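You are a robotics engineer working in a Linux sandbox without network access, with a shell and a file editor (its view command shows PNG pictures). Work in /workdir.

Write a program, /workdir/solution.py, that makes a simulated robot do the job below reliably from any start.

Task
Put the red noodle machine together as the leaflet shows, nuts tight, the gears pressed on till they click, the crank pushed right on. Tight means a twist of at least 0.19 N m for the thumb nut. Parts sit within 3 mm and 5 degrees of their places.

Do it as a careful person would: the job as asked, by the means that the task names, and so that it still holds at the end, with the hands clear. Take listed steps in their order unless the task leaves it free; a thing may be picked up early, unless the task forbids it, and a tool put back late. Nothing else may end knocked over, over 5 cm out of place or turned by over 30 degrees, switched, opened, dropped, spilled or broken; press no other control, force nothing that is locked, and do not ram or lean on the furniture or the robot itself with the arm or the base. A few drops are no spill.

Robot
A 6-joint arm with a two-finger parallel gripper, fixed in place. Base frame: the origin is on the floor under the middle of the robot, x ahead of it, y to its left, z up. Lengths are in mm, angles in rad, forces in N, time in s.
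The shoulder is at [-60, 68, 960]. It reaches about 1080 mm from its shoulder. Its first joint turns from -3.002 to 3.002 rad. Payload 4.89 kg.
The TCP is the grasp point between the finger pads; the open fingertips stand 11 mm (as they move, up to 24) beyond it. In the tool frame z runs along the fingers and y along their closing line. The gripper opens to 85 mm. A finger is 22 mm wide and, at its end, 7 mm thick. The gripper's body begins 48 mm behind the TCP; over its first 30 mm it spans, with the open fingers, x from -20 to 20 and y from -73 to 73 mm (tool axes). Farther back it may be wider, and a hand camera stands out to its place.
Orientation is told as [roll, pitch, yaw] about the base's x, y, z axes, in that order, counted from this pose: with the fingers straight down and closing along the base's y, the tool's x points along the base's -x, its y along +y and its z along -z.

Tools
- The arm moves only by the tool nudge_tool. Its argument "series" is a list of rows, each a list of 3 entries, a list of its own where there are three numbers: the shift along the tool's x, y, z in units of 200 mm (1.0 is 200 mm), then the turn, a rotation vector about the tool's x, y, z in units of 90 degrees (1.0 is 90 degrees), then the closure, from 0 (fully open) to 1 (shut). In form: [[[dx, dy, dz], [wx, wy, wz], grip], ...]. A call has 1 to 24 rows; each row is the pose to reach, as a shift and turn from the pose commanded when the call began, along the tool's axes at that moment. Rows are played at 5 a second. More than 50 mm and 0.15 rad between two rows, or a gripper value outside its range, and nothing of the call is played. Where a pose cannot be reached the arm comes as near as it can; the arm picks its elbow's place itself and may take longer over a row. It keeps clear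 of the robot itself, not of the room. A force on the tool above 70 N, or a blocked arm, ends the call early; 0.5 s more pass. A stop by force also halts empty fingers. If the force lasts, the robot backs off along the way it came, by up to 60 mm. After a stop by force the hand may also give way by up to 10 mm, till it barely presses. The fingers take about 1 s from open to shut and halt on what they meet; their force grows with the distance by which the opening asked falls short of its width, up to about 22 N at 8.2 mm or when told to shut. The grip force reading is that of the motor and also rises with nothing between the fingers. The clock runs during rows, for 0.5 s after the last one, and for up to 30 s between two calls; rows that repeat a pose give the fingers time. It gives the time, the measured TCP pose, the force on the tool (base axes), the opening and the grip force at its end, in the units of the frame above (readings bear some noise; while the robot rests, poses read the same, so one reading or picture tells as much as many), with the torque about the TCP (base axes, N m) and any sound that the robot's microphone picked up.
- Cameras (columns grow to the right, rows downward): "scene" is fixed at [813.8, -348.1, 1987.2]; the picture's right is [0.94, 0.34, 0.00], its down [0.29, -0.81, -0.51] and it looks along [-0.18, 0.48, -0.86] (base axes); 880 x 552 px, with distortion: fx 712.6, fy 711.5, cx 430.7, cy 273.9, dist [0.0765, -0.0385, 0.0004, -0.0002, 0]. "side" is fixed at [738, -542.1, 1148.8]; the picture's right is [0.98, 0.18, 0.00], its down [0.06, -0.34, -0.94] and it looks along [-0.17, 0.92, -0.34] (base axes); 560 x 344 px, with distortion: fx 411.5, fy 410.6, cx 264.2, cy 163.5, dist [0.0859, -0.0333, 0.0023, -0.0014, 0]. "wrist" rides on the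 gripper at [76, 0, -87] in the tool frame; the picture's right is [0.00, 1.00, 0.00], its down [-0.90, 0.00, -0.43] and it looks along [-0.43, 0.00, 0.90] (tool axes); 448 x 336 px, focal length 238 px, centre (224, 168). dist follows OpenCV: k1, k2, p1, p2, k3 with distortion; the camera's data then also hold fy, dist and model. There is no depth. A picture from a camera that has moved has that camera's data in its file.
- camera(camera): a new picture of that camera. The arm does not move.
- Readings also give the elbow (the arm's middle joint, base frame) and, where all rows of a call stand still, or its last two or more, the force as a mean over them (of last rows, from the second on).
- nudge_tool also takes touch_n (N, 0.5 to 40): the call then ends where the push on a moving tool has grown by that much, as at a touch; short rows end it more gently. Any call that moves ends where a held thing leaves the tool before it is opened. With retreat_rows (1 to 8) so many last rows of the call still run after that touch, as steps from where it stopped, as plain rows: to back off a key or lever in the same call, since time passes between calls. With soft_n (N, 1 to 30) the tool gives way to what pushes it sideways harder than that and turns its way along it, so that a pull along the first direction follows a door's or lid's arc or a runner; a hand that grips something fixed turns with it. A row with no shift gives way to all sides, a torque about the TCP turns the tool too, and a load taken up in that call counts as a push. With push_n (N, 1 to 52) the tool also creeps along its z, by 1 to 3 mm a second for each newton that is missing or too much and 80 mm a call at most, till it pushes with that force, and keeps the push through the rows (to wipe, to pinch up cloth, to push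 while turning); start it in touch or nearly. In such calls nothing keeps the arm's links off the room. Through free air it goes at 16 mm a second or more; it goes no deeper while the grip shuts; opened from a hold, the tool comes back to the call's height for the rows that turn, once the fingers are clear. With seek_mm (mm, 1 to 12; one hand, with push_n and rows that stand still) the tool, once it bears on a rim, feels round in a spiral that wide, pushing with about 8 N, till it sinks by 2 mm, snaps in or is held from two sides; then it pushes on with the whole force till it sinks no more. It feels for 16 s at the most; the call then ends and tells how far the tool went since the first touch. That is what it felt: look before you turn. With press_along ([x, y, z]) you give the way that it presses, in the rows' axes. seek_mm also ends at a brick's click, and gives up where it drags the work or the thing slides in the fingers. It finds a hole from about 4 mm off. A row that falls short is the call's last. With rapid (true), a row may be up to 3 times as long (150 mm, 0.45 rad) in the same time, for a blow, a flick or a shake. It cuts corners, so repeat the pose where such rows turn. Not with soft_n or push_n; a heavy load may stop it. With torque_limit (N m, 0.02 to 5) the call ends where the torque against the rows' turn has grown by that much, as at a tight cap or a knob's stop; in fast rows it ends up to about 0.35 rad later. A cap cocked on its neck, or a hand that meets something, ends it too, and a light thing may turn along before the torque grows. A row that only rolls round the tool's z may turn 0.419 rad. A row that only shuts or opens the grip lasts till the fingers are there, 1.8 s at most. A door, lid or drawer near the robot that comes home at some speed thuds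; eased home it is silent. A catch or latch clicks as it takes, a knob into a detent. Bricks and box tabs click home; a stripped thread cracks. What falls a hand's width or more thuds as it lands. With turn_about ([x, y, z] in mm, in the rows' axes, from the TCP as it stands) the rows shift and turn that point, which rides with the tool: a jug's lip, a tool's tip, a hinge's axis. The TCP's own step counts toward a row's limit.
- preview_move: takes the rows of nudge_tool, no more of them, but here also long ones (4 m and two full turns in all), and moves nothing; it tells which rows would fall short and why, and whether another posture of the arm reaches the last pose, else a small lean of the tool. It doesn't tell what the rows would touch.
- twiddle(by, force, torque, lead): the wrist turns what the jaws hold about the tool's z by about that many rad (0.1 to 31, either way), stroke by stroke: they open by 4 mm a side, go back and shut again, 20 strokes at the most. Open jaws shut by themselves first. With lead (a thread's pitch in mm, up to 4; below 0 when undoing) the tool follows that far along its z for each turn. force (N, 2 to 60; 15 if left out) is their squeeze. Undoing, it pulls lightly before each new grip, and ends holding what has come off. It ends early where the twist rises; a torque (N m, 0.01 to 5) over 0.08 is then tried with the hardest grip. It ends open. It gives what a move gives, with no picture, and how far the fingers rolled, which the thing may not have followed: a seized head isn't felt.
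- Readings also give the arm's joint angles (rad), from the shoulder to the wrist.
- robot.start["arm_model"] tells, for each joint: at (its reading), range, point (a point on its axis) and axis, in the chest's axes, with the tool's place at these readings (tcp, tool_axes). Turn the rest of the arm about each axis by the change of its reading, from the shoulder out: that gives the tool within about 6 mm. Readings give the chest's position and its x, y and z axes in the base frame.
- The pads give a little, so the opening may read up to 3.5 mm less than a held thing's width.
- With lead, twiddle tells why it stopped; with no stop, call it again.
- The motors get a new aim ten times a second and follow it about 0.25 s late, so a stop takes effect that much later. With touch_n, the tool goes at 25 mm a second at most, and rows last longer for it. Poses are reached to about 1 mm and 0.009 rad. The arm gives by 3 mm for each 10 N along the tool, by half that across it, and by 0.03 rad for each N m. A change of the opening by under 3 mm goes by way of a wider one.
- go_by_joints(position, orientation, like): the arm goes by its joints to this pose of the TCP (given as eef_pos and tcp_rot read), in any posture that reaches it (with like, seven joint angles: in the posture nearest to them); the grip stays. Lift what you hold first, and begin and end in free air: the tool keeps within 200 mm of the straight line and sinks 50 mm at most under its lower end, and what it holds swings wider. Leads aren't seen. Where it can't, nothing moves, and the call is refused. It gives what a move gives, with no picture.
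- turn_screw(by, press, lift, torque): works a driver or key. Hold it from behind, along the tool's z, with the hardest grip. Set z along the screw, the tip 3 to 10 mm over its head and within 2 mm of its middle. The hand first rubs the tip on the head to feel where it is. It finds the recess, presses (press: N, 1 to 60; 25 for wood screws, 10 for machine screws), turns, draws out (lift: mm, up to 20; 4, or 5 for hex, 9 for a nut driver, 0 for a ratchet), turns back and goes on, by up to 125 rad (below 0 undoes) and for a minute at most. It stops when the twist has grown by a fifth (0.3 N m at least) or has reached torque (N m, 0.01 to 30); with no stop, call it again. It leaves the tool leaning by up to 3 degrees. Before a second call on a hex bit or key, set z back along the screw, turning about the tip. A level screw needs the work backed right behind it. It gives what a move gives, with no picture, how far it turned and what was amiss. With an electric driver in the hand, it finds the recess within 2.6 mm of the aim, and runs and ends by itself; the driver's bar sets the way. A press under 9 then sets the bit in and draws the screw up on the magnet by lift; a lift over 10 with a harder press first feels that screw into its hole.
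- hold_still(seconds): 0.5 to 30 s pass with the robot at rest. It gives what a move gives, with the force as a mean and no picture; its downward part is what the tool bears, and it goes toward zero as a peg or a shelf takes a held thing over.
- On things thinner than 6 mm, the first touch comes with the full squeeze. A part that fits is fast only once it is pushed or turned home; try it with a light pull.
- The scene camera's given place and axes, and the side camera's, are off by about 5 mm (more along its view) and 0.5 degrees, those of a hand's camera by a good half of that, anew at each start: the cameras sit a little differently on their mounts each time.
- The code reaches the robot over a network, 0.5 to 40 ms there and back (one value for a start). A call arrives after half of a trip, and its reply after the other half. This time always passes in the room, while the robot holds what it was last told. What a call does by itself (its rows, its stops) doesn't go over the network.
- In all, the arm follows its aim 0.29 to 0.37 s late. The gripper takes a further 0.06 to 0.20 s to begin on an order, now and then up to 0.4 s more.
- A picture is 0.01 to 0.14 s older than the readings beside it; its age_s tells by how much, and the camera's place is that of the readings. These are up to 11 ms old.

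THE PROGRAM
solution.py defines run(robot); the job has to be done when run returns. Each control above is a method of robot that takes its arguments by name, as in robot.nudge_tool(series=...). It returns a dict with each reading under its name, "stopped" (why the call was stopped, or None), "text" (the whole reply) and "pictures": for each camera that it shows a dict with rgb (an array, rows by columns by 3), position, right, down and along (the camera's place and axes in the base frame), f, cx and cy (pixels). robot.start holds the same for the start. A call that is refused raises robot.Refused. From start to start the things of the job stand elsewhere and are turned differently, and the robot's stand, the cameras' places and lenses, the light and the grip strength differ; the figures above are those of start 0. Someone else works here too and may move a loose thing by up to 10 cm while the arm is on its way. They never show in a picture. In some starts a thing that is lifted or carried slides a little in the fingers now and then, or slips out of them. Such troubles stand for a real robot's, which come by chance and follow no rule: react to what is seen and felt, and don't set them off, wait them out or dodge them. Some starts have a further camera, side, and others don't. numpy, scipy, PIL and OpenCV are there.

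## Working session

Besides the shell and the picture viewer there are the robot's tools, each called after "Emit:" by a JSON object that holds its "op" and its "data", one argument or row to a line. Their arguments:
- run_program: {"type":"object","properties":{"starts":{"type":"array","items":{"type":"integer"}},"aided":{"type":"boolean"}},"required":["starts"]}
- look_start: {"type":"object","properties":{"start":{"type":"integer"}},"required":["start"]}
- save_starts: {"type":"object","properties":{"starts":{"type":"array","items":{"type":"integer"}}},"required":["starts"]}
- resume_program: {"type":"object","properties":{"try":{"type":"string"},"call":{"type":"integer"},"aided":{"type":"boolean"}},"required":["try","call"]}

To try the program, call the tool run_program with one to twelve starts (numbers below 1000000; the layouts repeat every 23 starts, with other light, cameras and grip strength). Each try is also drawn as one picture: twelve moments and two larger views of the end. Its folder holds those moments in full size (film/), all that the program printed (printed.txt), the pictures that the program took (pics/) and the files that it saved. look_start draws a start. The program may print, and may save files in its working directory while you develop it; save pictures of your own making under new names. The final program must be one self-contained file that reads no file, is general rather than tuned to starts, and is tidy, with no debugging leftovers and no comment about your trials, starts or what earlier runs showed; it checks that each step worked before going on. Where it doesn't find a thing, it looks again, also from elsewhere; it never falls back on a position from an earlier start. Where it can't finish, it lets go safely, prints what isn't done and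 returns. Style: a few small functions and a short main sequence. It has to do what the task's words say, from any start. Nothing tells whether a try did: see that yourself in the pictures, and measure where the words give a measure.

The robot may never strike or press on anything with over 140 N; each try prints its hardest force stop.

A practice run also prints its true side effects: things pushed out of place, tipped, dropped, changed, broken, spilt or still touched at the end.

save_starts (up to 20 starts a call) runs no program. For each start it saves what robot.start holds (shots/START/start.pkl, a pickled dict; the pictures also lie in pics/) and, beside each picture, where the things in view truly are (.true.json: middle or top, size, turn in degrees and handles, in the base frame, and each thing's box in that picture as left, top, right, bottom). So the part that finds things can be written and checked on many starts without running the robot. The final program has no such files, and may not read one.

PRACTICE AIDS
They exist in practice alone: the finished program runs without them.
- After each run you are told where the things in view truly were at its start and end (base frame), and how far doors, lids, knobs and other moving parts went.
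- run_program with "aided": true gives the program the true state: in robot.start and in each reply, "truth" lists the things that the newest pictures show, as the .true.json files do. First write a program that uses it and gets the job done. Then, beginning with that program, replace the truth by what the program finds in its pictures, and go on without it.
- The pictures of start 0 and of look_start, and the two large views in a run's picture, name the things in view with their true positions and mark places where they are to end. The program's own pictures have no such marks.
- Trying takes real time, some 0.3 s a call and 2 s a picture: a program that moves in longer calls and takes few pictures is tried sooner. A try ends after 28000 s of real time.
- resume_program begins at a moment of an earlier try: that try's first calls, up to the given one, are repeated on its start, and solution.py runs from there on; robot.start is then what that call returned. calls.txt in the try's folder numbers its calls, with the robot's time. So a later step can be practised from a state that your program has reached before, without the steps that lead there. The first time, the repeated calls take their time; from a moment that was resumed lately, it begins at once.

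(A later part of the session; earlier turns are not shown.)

View /workdir/v/a.png

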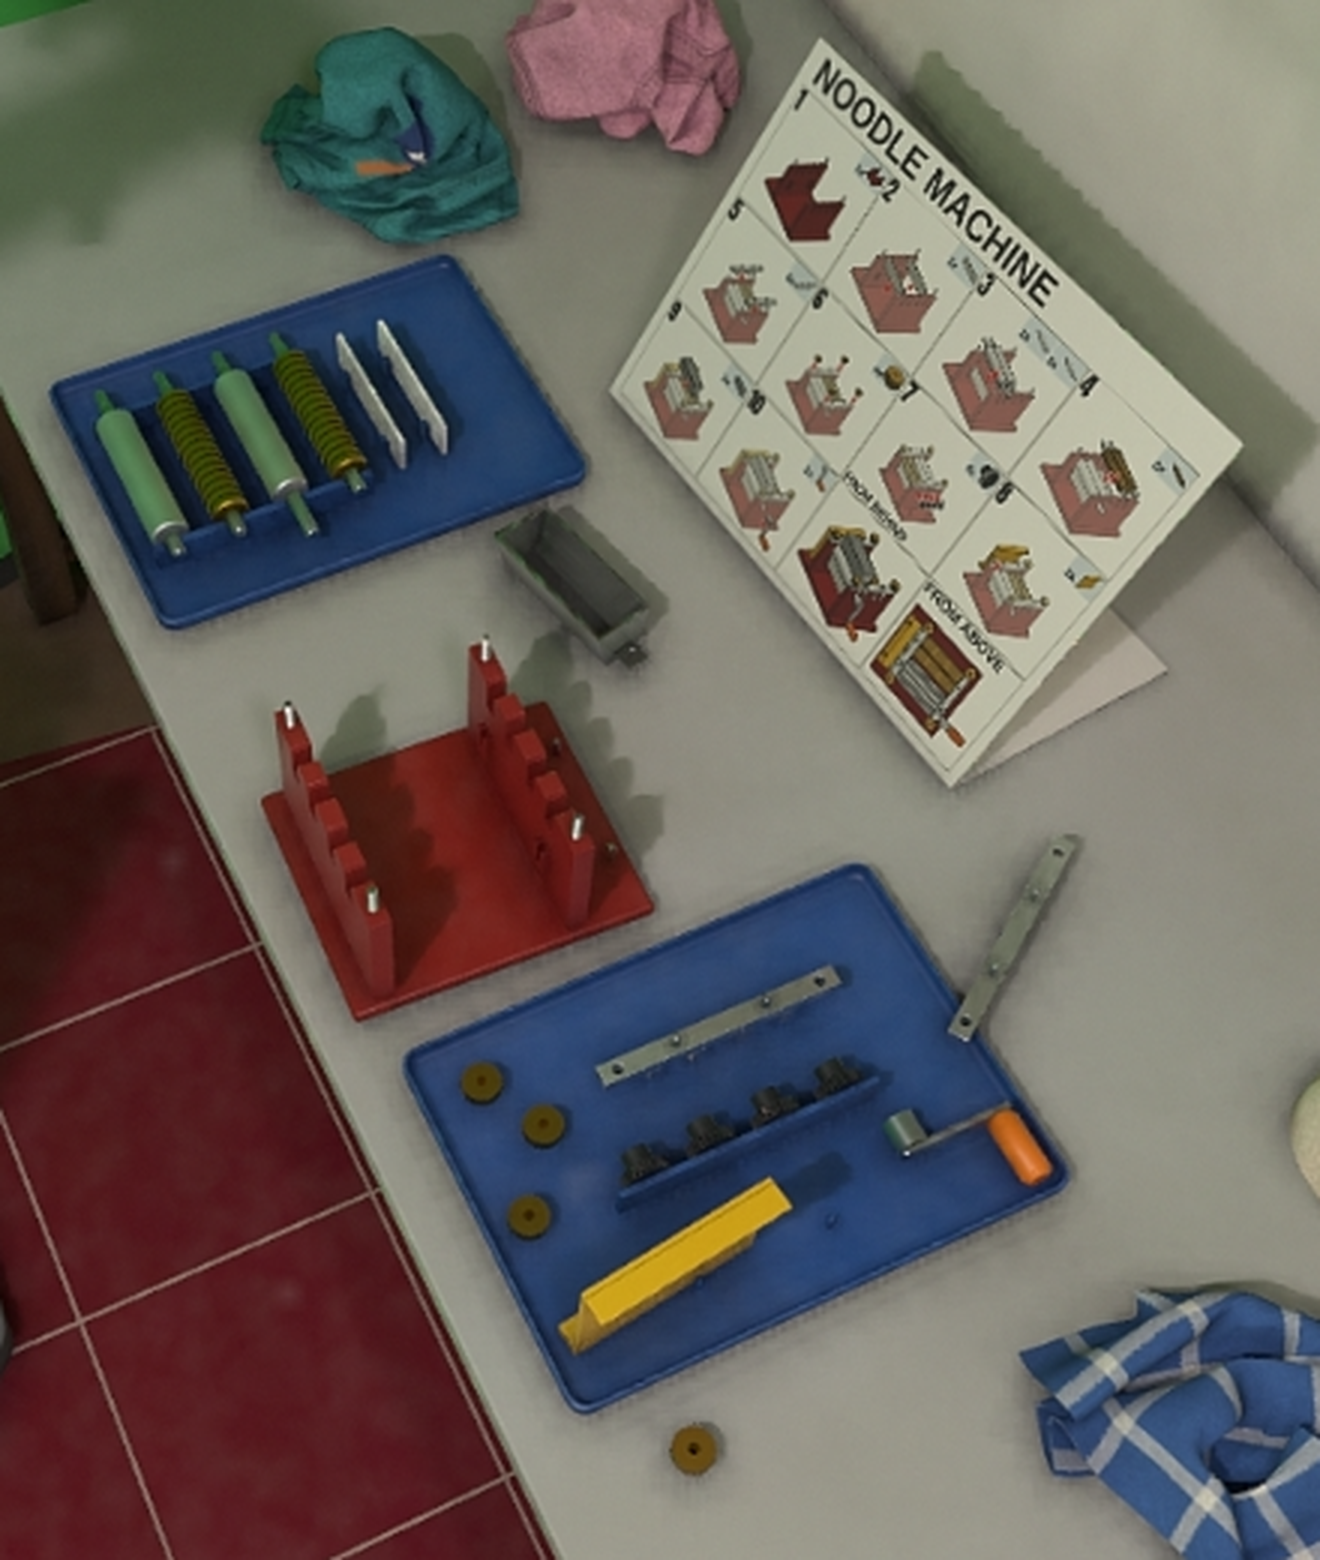

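View /workdir/v/m0.png

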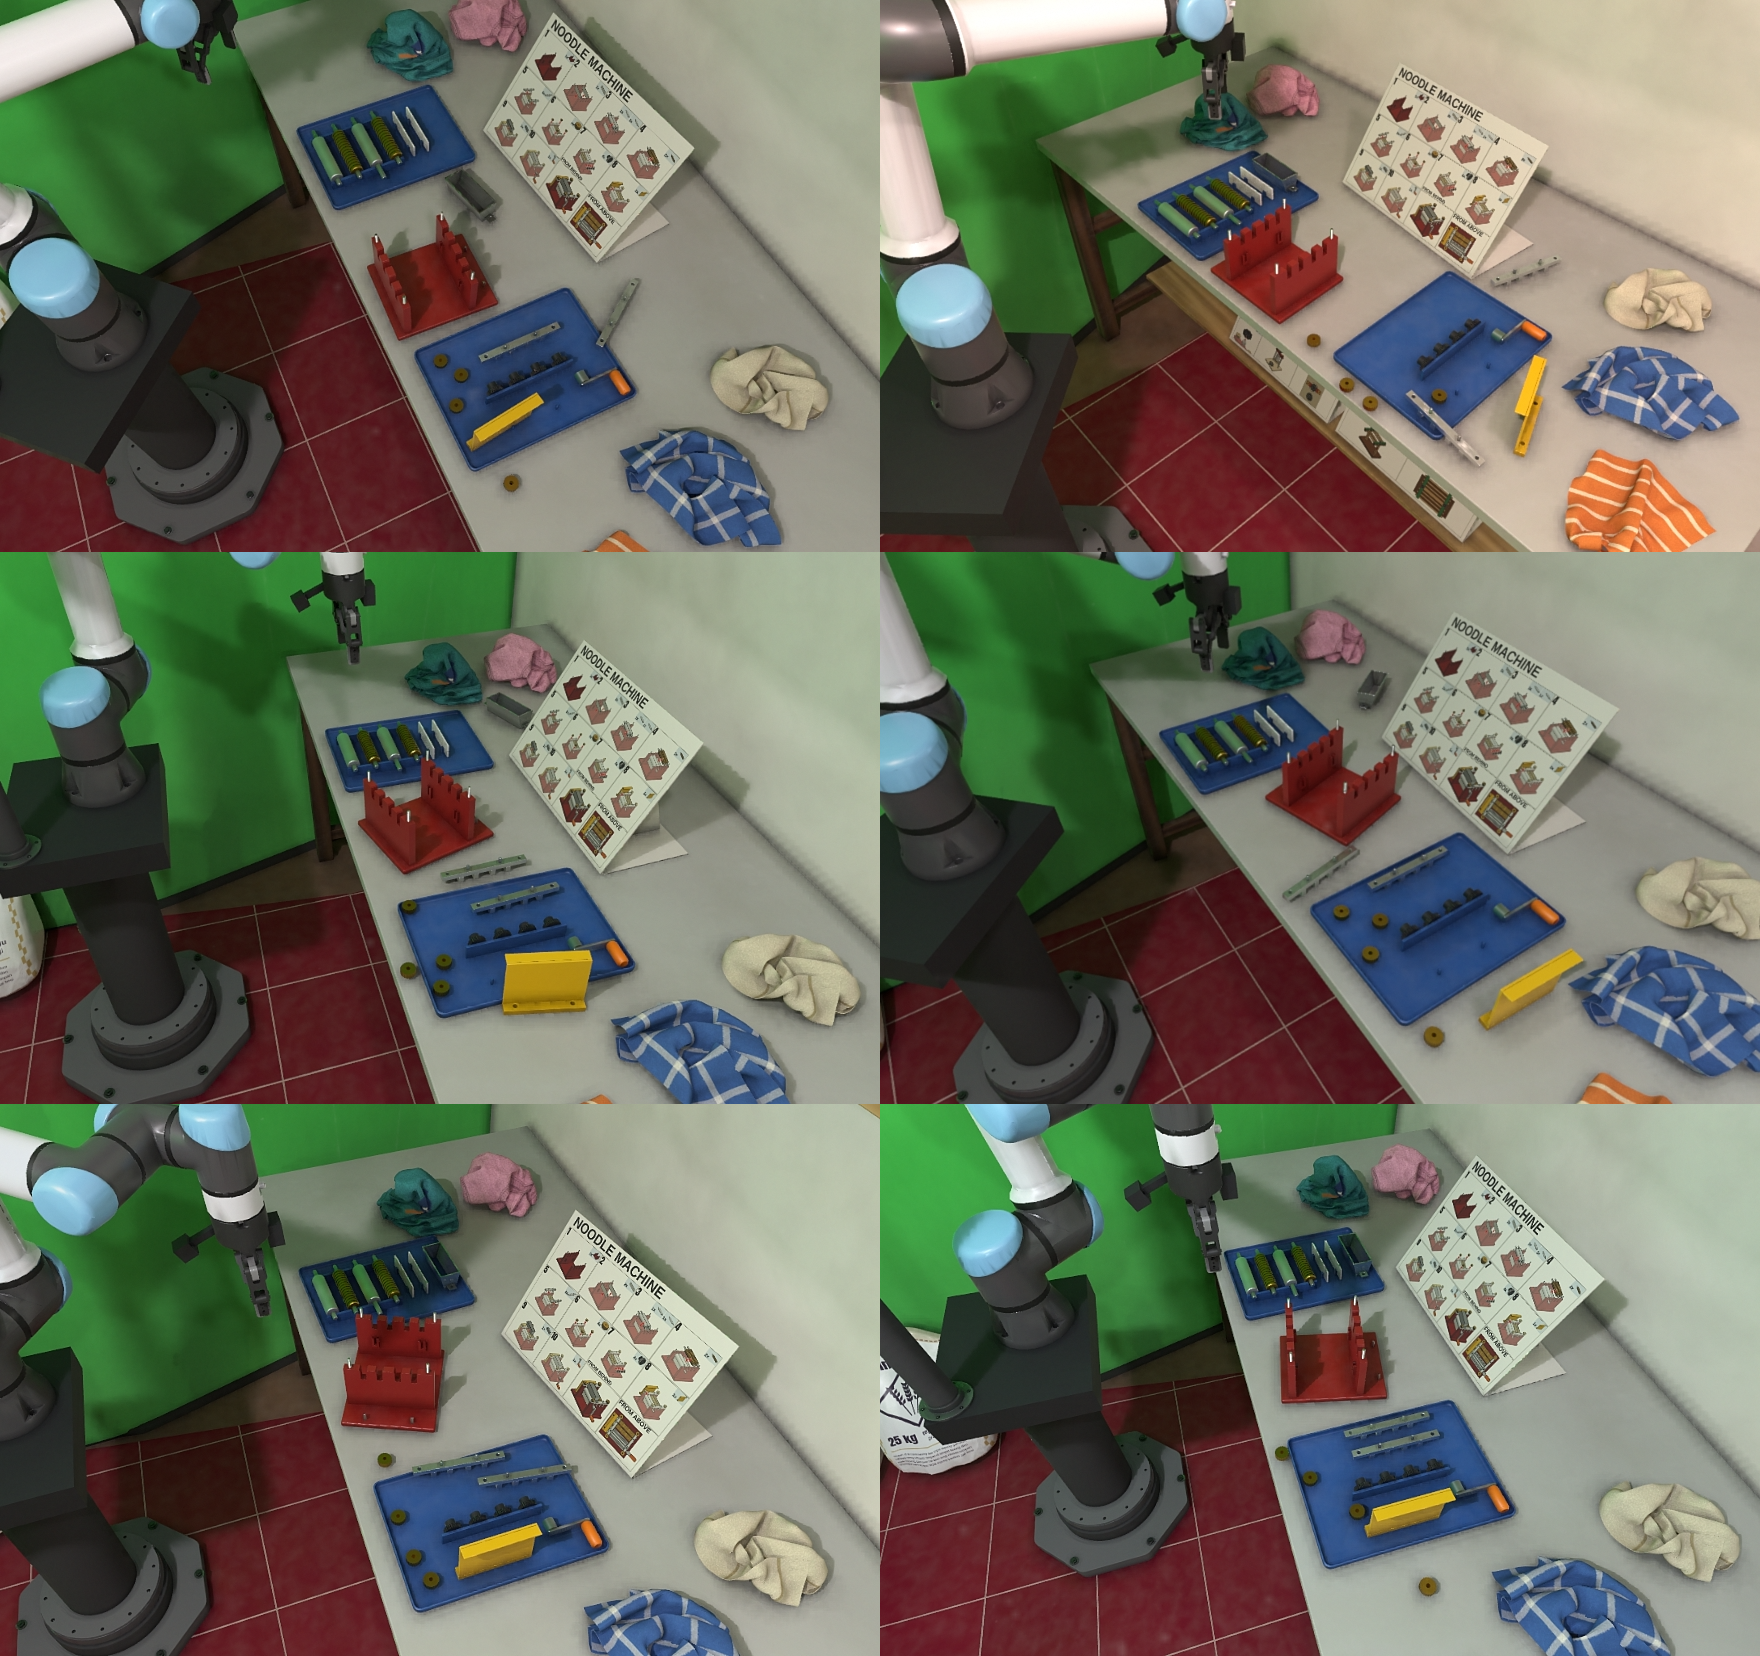

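View /workdir/v/m6.png

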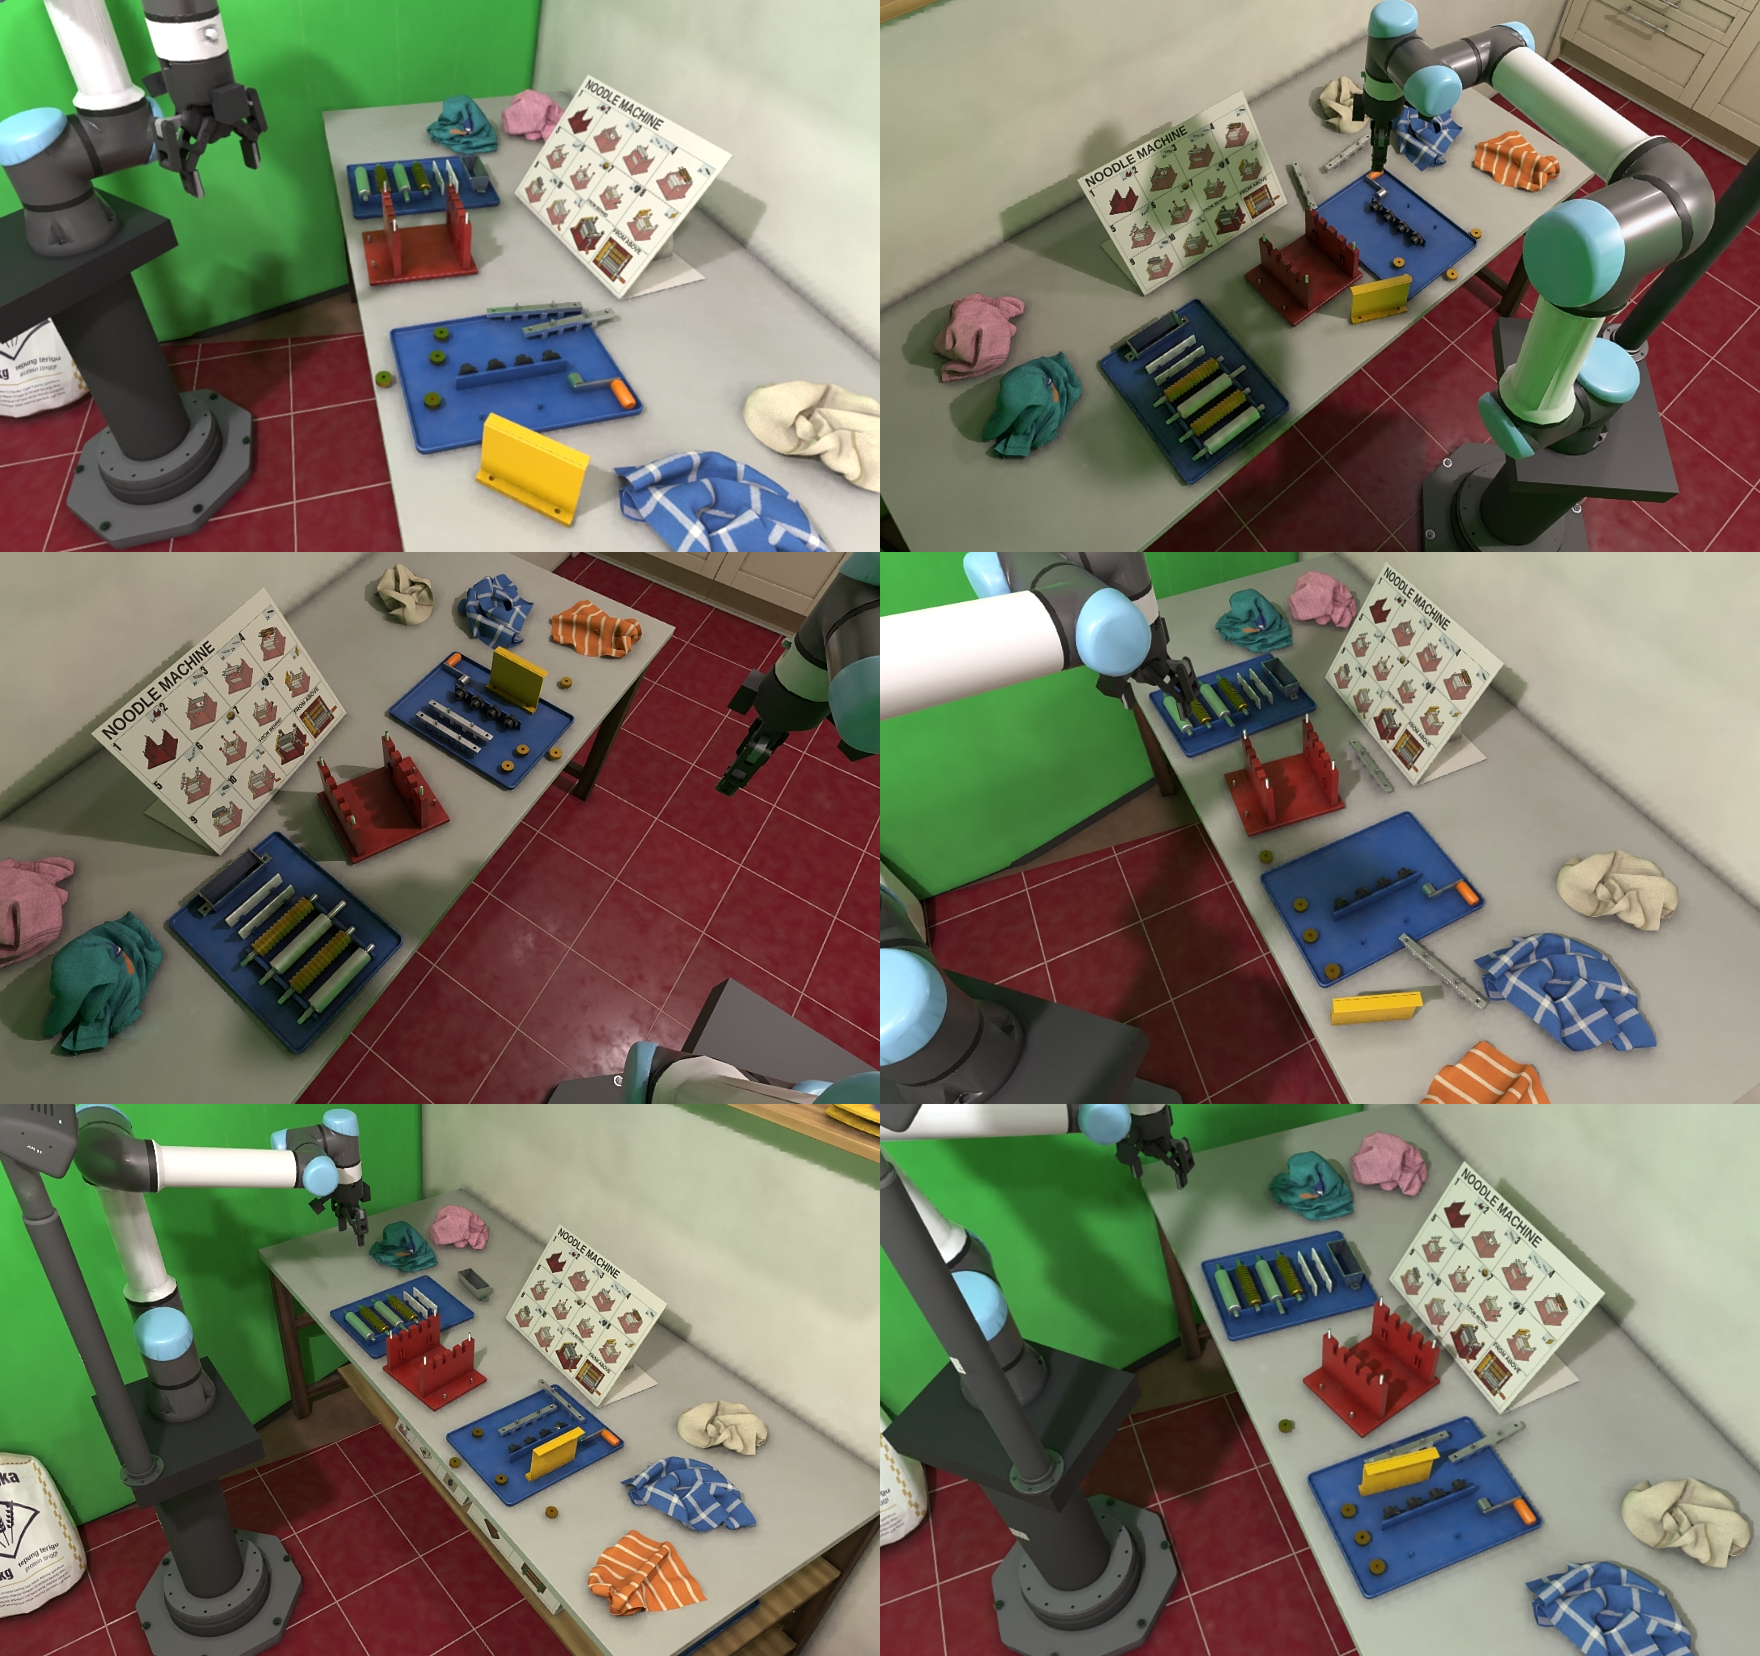

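View /workdir/v/m12.png

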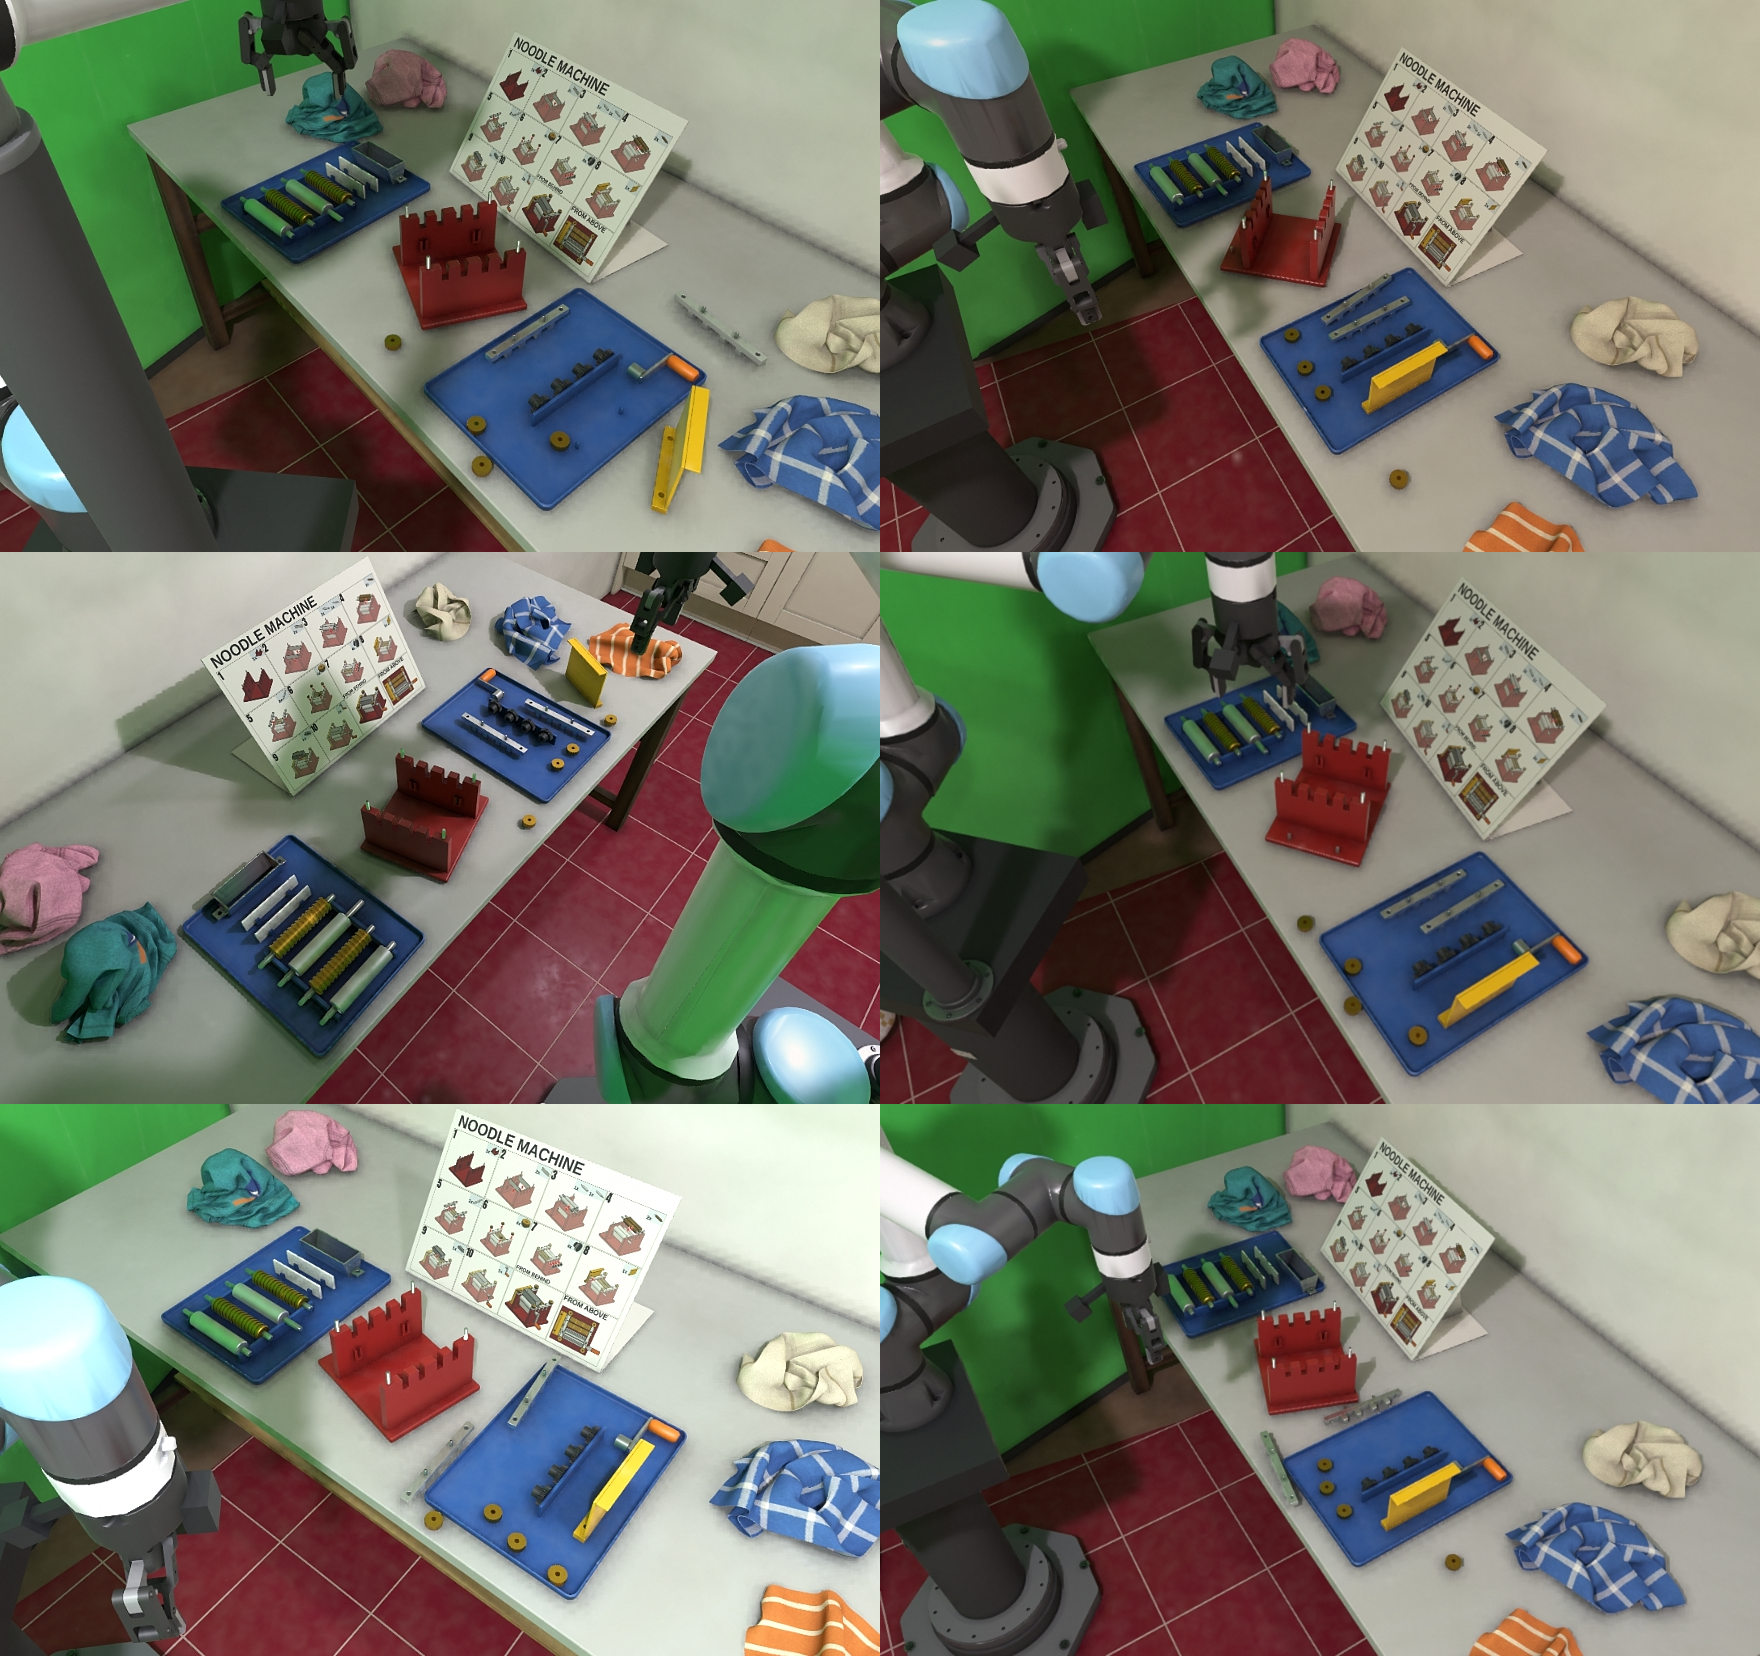

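View /workdir/v/m18.png

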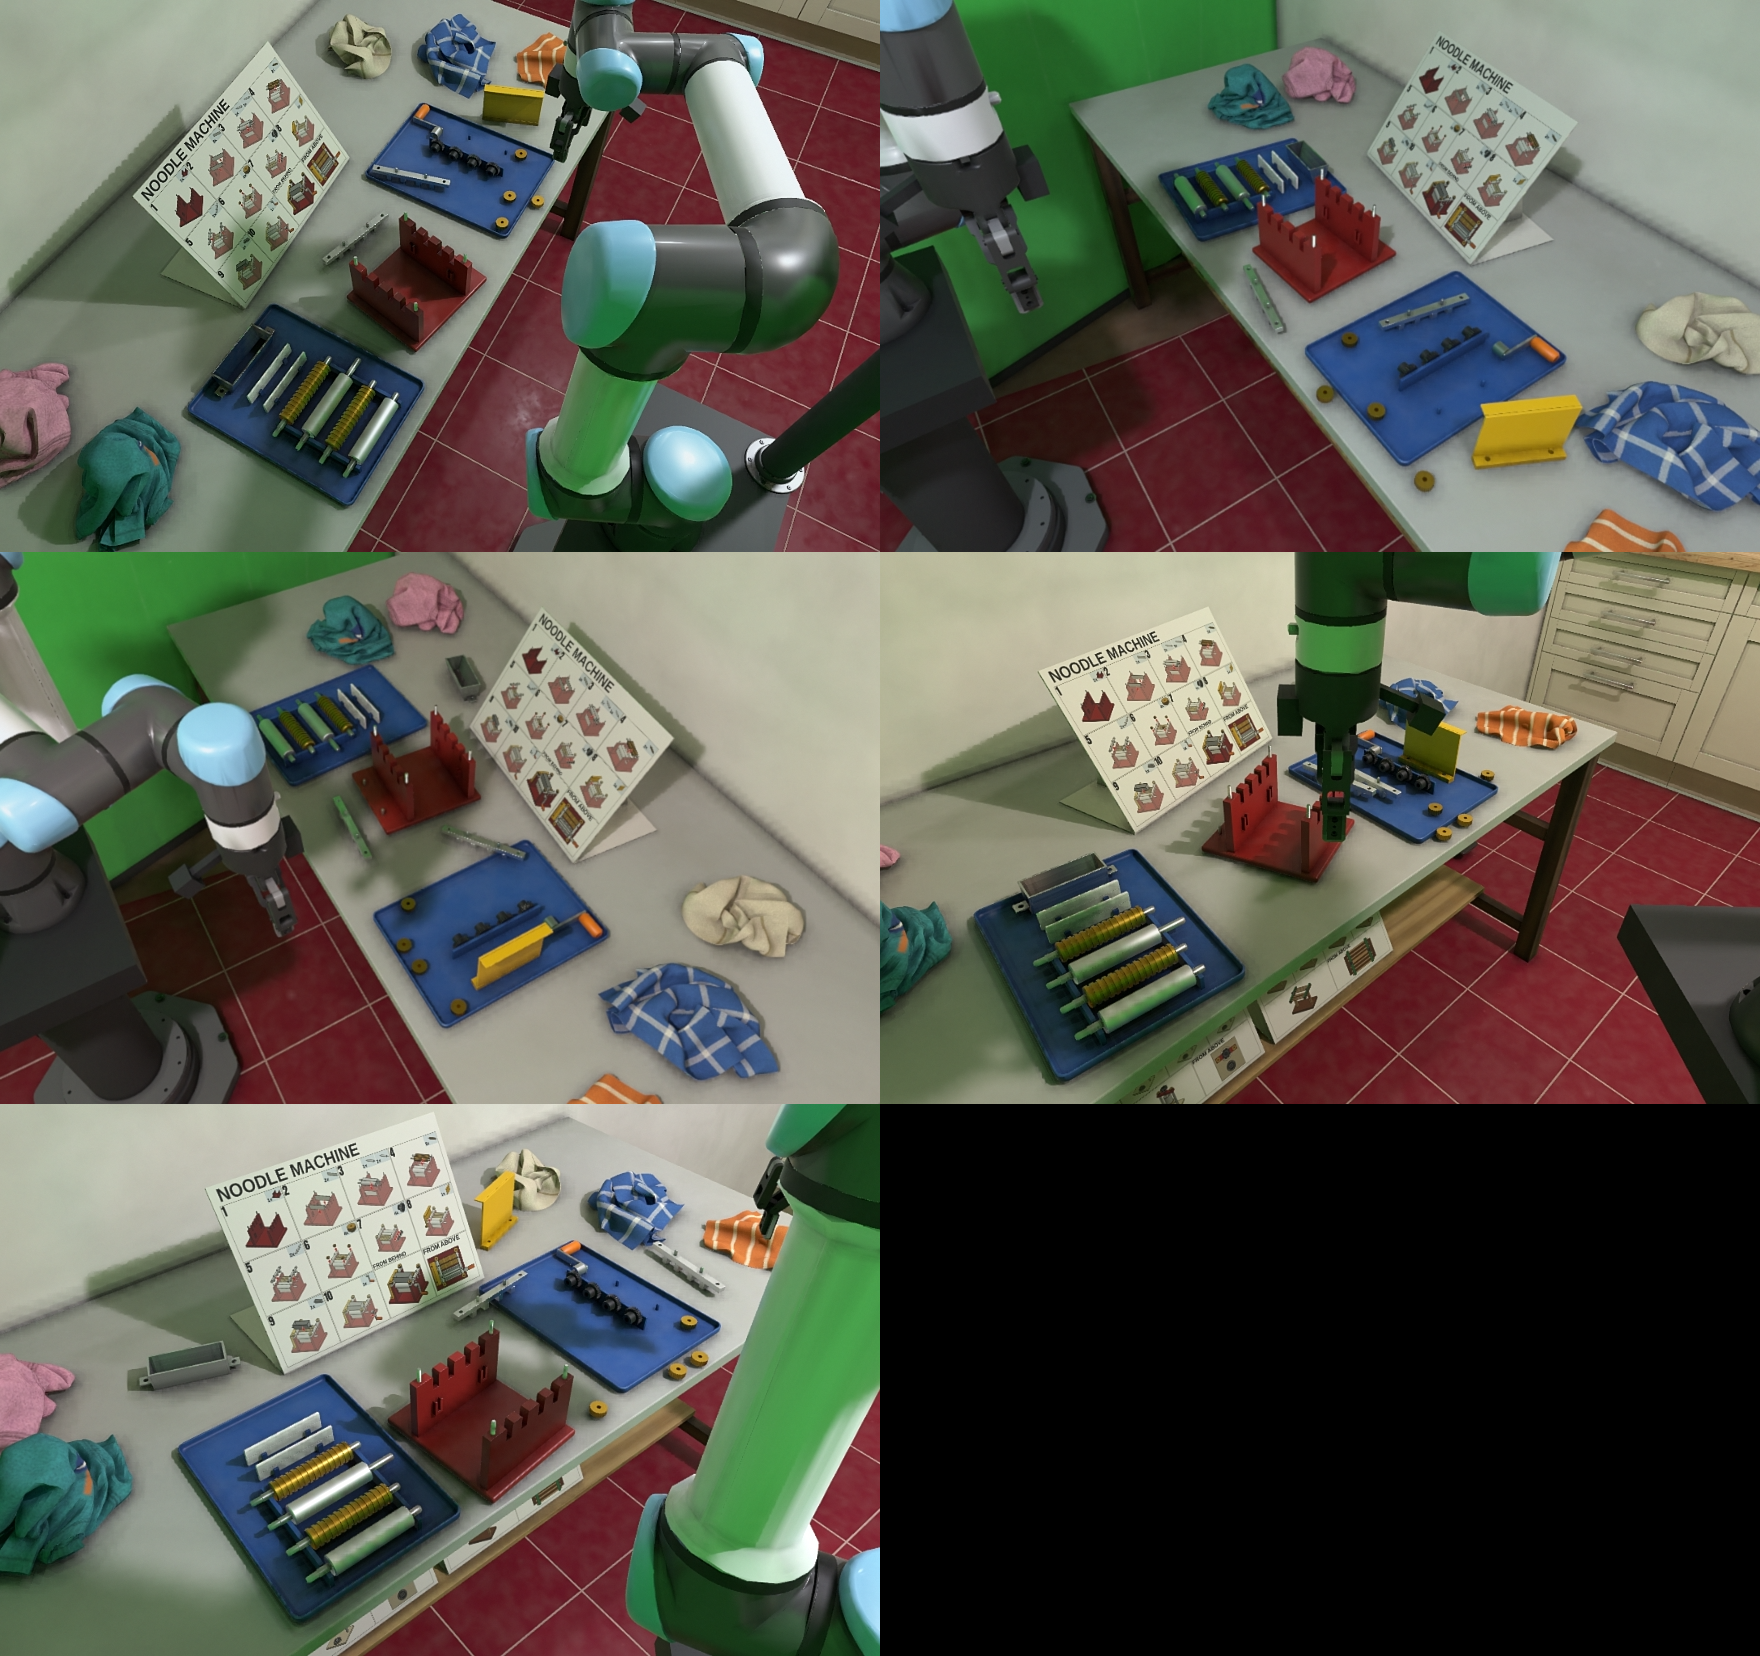

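```bash
cd /workdir; python3 -c "
import json,pickle
for s in range(23):
    t=json.load(open(f'shots/{s}/pics/000_scene.true.json'))['things']
    st=pickle.load(open(f'shots/{s}/start.pkl','rb'))
    print(s, st['eef_pos'], st['chest position'], ' | '.join('%s %d %d %d y%d'%((''.join(w[0] for w in x['name'].split()),)+tuple(x['centre'])+(x['yaw'],)) for x in t if x['name'] in ('machine frame','drive roller','bearing bar','hopper','gear guard','crank')), len(t))
"
```

```text
0 [146.1, 424.6, 1110.3] [0.0, 0.1, 960.0] mf 575 326 808 y-138 | dr 324 602 764 y45 | bb 935 383 758 y-12 | bb 776 256 762 y-45 | h 580 554 760 y148 | gg 795 83 795 y-38 | c 941 234 754 y45 16
1 [410.2, 436.9, 1098.2] [0.2, 0.1, 960.0] mf 512 354 808 y-44 | dr 359 564 764 y43 | bb 813 -21 761 y40 | bb 1021 375 758 y118 | h 485 690 764 y-47 | gg 952 7 791 y156 | c 977 199 754 y45 16
2 [557.6, -57.9, 1060.3] [-0.1, -0.0, 959.9] mf 652 -255 808 y-164 | dr 653 32 764 y0 | bb 745 -501 762 y94 | bb 720 -408 758 y-89 | h 976 108 760 y-67 | gg 706 -711 791 y77 | c 831 -650 754 y0 16
3 [414.1, 373.4, 1009.2] [0.0, -0.1, 960.1] mf 649 321 808 y-28 | dr 396 450 764 y43 | bb 816 146 762 y-45 | bb 669 107 758 y145 | h 669 735 760 y-99 | gg 999 -76 791 y-48 | c 1012 93 754 y45 16
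4 [531.3, -184.5, 1107.3] [0.1, -0.1, 960.0] mf 746 -136 808 y66 | dr 769 151 764 y3 | bb 798 -362 762 y83 | bb 899 -424 762 y-98 | h 947 164 764 y-87 | gg 788 -562 795 y-90 | c 931 -550 754 y0 16
5 [422.6, -229.4, 1086.9] [-0.0, -0.1, 960.1] mf 627 -243 808 y167 | dr 608 63 764 y2 | bb 680 -424 762 y-90 | bb 680 -468 762 y-90 | h 786 72 764 y-88 | gg 638 -612 795 y-90 | c 781 -600 754 y0 16
6 [560.4, -7.9, 1074.3] [0.1, 0.0, 960.0] mf 608 361 808 y43 | dr 427 569 764 y43 | bb 890 307 762 y-51 | bb 952 308 762 y140 | h 554 694 764 y-47 | gg 1020 -7 791 y93 | c 1047 199 754 y45 16
7 [443.7, -398.8, 1096.0] [-0.0, -0.1, 960.0] mf 585 -331 808 y-136 | dr 760 -18 764 y-47 | bb 601 -599 758 y22 | bb 492 -722 758 y-41 | h 887 -144 764 y-137 | gg 413 -247 791 y-72 | c 411 -623 754 y-45 16
8 [336.6, -316.1, 1112.4] [0.1, 0.0, 960.0] mf 830 -148 808 y65 | dr 753 152 764 y-4 | bb 837 -374 762 y-91 | bb 836 -418 762 y-91 | h 931 146 764 y-94 | gg 790 -561 795 y-91 | c 934 -552 754 y-1 16
9 [548.9, -113.7, 1072.1] [0.0, 0.2, 960.0] mf 711 -248 808 y-52 | dr 918 -9 764 y-43 | bb 829 -408 758 y-48 | bb 399 -627 758 y151 | h 1052 -127 764 y-133 | gg 291 -538 791 y-158 | c 552 -623 754 y-45 16
10 [557.7, 55.9, 1063.7] [-0.2, 0.1, 959.9] mf 642 -193 808 y97 | dr 663 70 764 y2 | bb 839 -459 762 y178 | bb 730 -468 762 y-90 | h 953 76 760 y85 | gg 688 -613 795 y-90 | c 831 -600 754 y0 16
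11 [443.8, -158.2, 1044.8] [0.0, -0.2, 960.0] mf 355 -630 808 y-29 | dr 519 -337 764 y-49 | bb 216 -745 762 y-135 | bb 286 -875 761 y-127 | h 640 -469 764 y-139 | gg 142 -748 795 y-142 | c 163 -941 754 y-45 16
12 [551.9, -97.5, 1110.9] [-0.1, -0.2, 959.8] mf 599 -305 808 y-159 | dr 779 -8 764 y-40 | bb 464 -427 762 y-135 | bb 511 -718 758 y-53 | h 919 -118 764 y-130 | gg 254 -613 791 y-106 | c 411 -623 754 y-45 16
13 [359.8, -350.3, 1081.8] [-0.0, 0.1, 960.1] mf 746 -112 808 y-44 | dr 708 176 764 y2 | bb 788 -317 762 y-81 | bb 780 -368 762 y-90 | h 886 188 764 y-88 | gg 738 -512 795 y-90 | c 881 -500 754 y0 16
14 [492.9, -407.4, 1106.5] [-0.1, -0.0, 960.1] mf 689 -104 808 y107 | dr 649 198 764 y2 | bb 652 -497 762 y93 | bb 730 -368 762 y-90 | h 828 210 764 y-88 | gg 675 -625 791 y65 | c 831 -500 754 y0 16
15 [284.2, -502.9, 1099.4] [-0.0, 0.0, 959.9] mf 406 -587 808 y-6 | dr 579 -360 764 y-43 | bb 252 -781 762 y-135 | bb 243 -844 762 y-133 | h 713 -478 764 y-133 | gg 89 -884 795 y-135 | c 198 -977 754 y-45 16
16 [466.7, -184.4, 1076.4] [-0.1, 0.1, 959.8] mf 684 308 808 y-59 | dr 461 486 764 y44 | bb 897 235 762 y-37 | bb 728 120 758 y-43 | h 585 614 764 y-46 | gg 955 18 795 y-45 | c 1047 128 754 y45 16
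17 [429.3, -310.7, 1029.8] [0.1, -0.1, 960.0] mf 748 -267 808 y-110 | dr 715 56 764 y-2 | bb 794 -413 747 y86 | bb 578 -461 758 y-10 | h 886 -2 764 y89 | gg 738 -663 795 y-90 | c 881 -650 754 y0 16
18 [412.7, -414.8, 1066.3] [0.0, -0.2, 959.7] mf 589 -206 808 y78 | dr 600 80 764 y0 | bb 734 -433 762 y-75 | bb 752 -243 758 y165 | h 779 84 764 y-90 | gg 628 -696 791 y110 | c 781 -600 754 y0 16
19 [250.2, -397.7, 1093.5] [-0.1, -0.0, 960.0] mf 758 -215 808 y-176 | dr 712 53 764 y-5 | bb 801 -450 762 y80 | bb 593 -265 758 y-11 | h 890 42 764 y-95 | gg 739 -710 791 y64 | c 881 -600 754 y0 16
20 [360.0, -409.9, 1078.1] [0.0, -0.0, 960.0] mf 764 -64 808 y-4 | dr 663 192 764 y3 | bb 599 -105 758 y-5 | bb 796 -267 760 y-147 | h 1023 170 760 y-103 | gg 688 -512 795 y-90 | c 831 -500 754 y0 16
21 [578.0, -85.4, 1043.4] [0.1, 0.1, 959.9] mf 659 -431 808 y158 | dr 855 -142 764 y-50 | bb 556 -599 762 y-127 | bb 503 -600 762 y-135 | h 973 -276 764 y-140 | gg 372 -672 795 y-135 | c 482 -764 754 y-45 16
22 [609.6, -50.8, 1011.1] [0.0, 0.1, 960.2] mf 463 348 808 y-129 | dr 312 533 764 y45 | bb 764 350 761 y47 | bb 891 1 758 y126 | h 529 811 760 y-65 | gg 998 354 791 y65 | c 906 199 754 y45 16
```

```bash
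cd /workdir; cat > geo.py <<'E'
import numpy as np, cv2, json, pickle
from scipy.spatial.transform import Rotation as Rot
def K(p): return np.array([[p['f'],0,p['cx']],[0,p.get('fy',p['f']),p['cy']],[0,0,1.]])
def Rc(p): return np.array([p['right'],p['down'],p['along']],float)
def back(p,uv,z):
    uv=np.array(uv,float).reshape(-1,1,2)
    n=cv2.undistortPoints(uv,K(p),np.array(p.get('dist',np.zeros(5)),float)).reshape(-1,2)
    d=np.c_[n,np.ones(len(n))]@Rc(p)
    o=np.array(p['position'])
    return o+d*((z-o[2])/d[:,2])[:,None]
def proj(p,X):
    X=(np.array(X,float).reshape(-1,3)-p['position'])@Rc(p).T
    return cv2.projectPoints(X,np.zeros(3),np.zeros(3),K(p),np.array(p.get('dist',np.zeros(5)),float))[0].reshape(-1,2)
E
python3 -c "
from geo import *
p=json.load(open('shots/0/pics/000_scene.json'))
print(back(p,[(598,262),(484,130),(668,223)],740))
for z in (950,1000,1050): print(back(p,[(694,148),(554,13)],z))
print('trays',back(p,[(297,127),(430,85),(475,158),(335,210),(414,352),(568,287),(637,391),(472,472)],748))
"
```

```text
[[871.93828985 492.73954308 740.        ]
 [542.66478251 754.00306276 740.        ]
 [987.01618178 637.68724071 740.        ]]
[[970.86232561 657.64698478 950.        ]
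 [627.36755619 931.63875994 950.        ]]
[[ 963.29086757  609.16323118 1000.        ]
 [ 636.35485101  869.94676419 1000.        ]]
[[ 955.71940952  560.67947757 1050.        ]
 [ 645.34214584  808.25476843 1050.        ]]
trays [[ 139.04053137  607.70256049  748.        ]
 [ 379.59546191  837.50447468  748.        ]
 [ 550.9146671   661.61197808  748.        ]
 [ 315.15652995  423.36298327  748.        ]
 [ 590.75745731  171.02451585  748.        ]
 [ 829.22716417  409.41238497  748.        ]
 [1001.51750584  238.97604136  748.        ]
 [ 764.96120091   -5.90380147  748.        ]]
```

```bash
cd /workdir; cat > lib0.py <<'E'
import numpy as np, cv2, pickle
from scipy.spatial.transform import Rotation as Rot
R0=np.diag([-1.,1,-1])
def rot_of(rpy): return Rot.from_euler('xyz',rpy).as_matrix()@R0
def down(yaw): return rot_of([0,0,yaw])
CAM=np.array([76.,0,-87]); 
_a=np.array([-0.4311,0,0.9023]); CAMR=np.array([[0,1,0],[-_a[2],0,_a[0]],_a]).T
class Arm:
    def __init__(s,robot):
        s.r=robot; s.take(robot.start); s.p=s.mp.copy(); s.R=s.mR.copy(); s.g=0.; s.log=[]
    def take(s,o):
        s.o=o; s.mp=np.array(o['eef_pos'],float); s.mR=rot_of(o['tcp_rot'])
    def go(s,p=None,R=None,g=None,step=45,astep=0.14,hold=0,**kw):
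        p=s.p if p is None else np.array(p,float); R=s.R if R is None else R; g=s.g if g is None else g
        w=Rot.from_matrix(s.R.T@R).as_rotvec()
        n=max(1,int(np.ceil(max(np.linalg.norm(p-s.p)/step,np.linalg.norm(w)/astep))))
        W=[(s.p+(p-s.p)*k/n,s.R@Rot.from_rotvec(w*k/n).as_matrix()) for k in range(1,n+1)]+[(p,R)]*hold
        while W:
            c,W=W[:24],W[24:]
            rows=[[(s.R.T@(q-s.p)/200).tolist(),(Rot.from_matrix(s.R.T@Q).as_rotvec()/(np.pi/2)).tolist(),float(g)] for q,Q in c]
            s.take(s.r.nudge_tool(series=rows,**kw)); s.p,s.R=c[-1]; s.g=g
            if s.o['stopped']:
                print('stopped',s.o['stopped']); s.p,s.R=s.mp.copy(),s.mR.copy(); break
        return s.o
    def view(s,target,d,dist,up=None,yaw=None):
        d=np.array(d,float); d/=np.linalg.norm(d)
        r=np.cross(d,up); r/=np.linalg.norm(r)
        C=np.array([r,np.cross(d,r),d]).T
        R=C@CAMR.T
        return np.array(target)-d*dist-R@CAM,R
    def snap(s,name=''):
        o=s.r.camera(camera='wrist'); p=o['pictures']['wrist']
        s.log.append(dict(name=name,pic=p,p=s.mp,R=s.mR,cp=s.p,cR=s.R,truth=o.get('truth')))
        return p
    def save(s,n='log.pkl'): pickle.dump(s.log,open(n,'wb'))
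E
cat lib0.py > solution.py; cat >> solution.py <<'E'
def run(robot):
    a=Arm(robot)
    A=np.array([543,754,740.]); B=np.array([872,493,740.]); T=np.array([636,870,1000.])
    u=(B-A); v=(T-A); n=np.cross(u,v); n/=np.linalg.norm(n)
    print(n)
    first=True
    for j,fv in enumerate([0.76,0.46,0.17]):
        for i in (range(4) if j%2==0 else range(3,-1,-1)):
            t=A+u*(0.135+0.245*i)+v*fv
            d=-n+np.array([0,0,-0.25 if j<2 else -0.75])
            p,R=a.view(t,d,135,up=[0,0,1])
            # camera above the fingers
            print(j,i,p.round(),R[:,2].round(2))
            if first: a.go(p-R[:,2]*80,R); first=False
            o=a.go(p,R); print(o['text']) if i==0 and j==0 else None
            print(list(o['pictures']),(a.mp-a.p).round(2))
            a.snap(f'{j}{i}')
    a.save()
E
```

```text
(no output)
```

```bash
cd /workdir; sed -i 's/a.view(t,d,135,up=\[0,0,1\])/a.view(t,d,145,up=[0,0,-1])/; s/-0.25 if j<2 else -0.75/-0.1 if j<2 else -0.45/' solution.py; tail -18 solution.py
```

```text
def run(robot):
    a=Arm(robot)
    A=np.array([543,754,740.]); B=np.array([872,493,740.]); T=np.array([636,870,1000.])
    u=(B-A); v=(T-A); n=np.cross(u,v); n/=np.linalg.norm(n)
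    print(n)
    first=True
    for j,fv in enumerate([0.76,0.46,0.17]):
        for i in (range(4) if j%2==0 else range(3,-1,-1)):
            t=A+u*(0.135+0.245*i)+v*fv
            d=-n+np.array([0,0,-0.1 if j<2 else -0.45])
            p,R=a.view(t,d,145,up=[0,0,-1])
            # camera above the fingers
            print(j,i,p.round(),R[:,2].round(2))
            if first: a.go(p-R[:,2]*80,R); first=False
            o=a.go(p,R); print(o['text']) if i==0 and j==0 else None
            print(list(o['pictures']),(a.mp-a.p).round(2))
            a.snap(f'{j}{i}')
    a.save()
```

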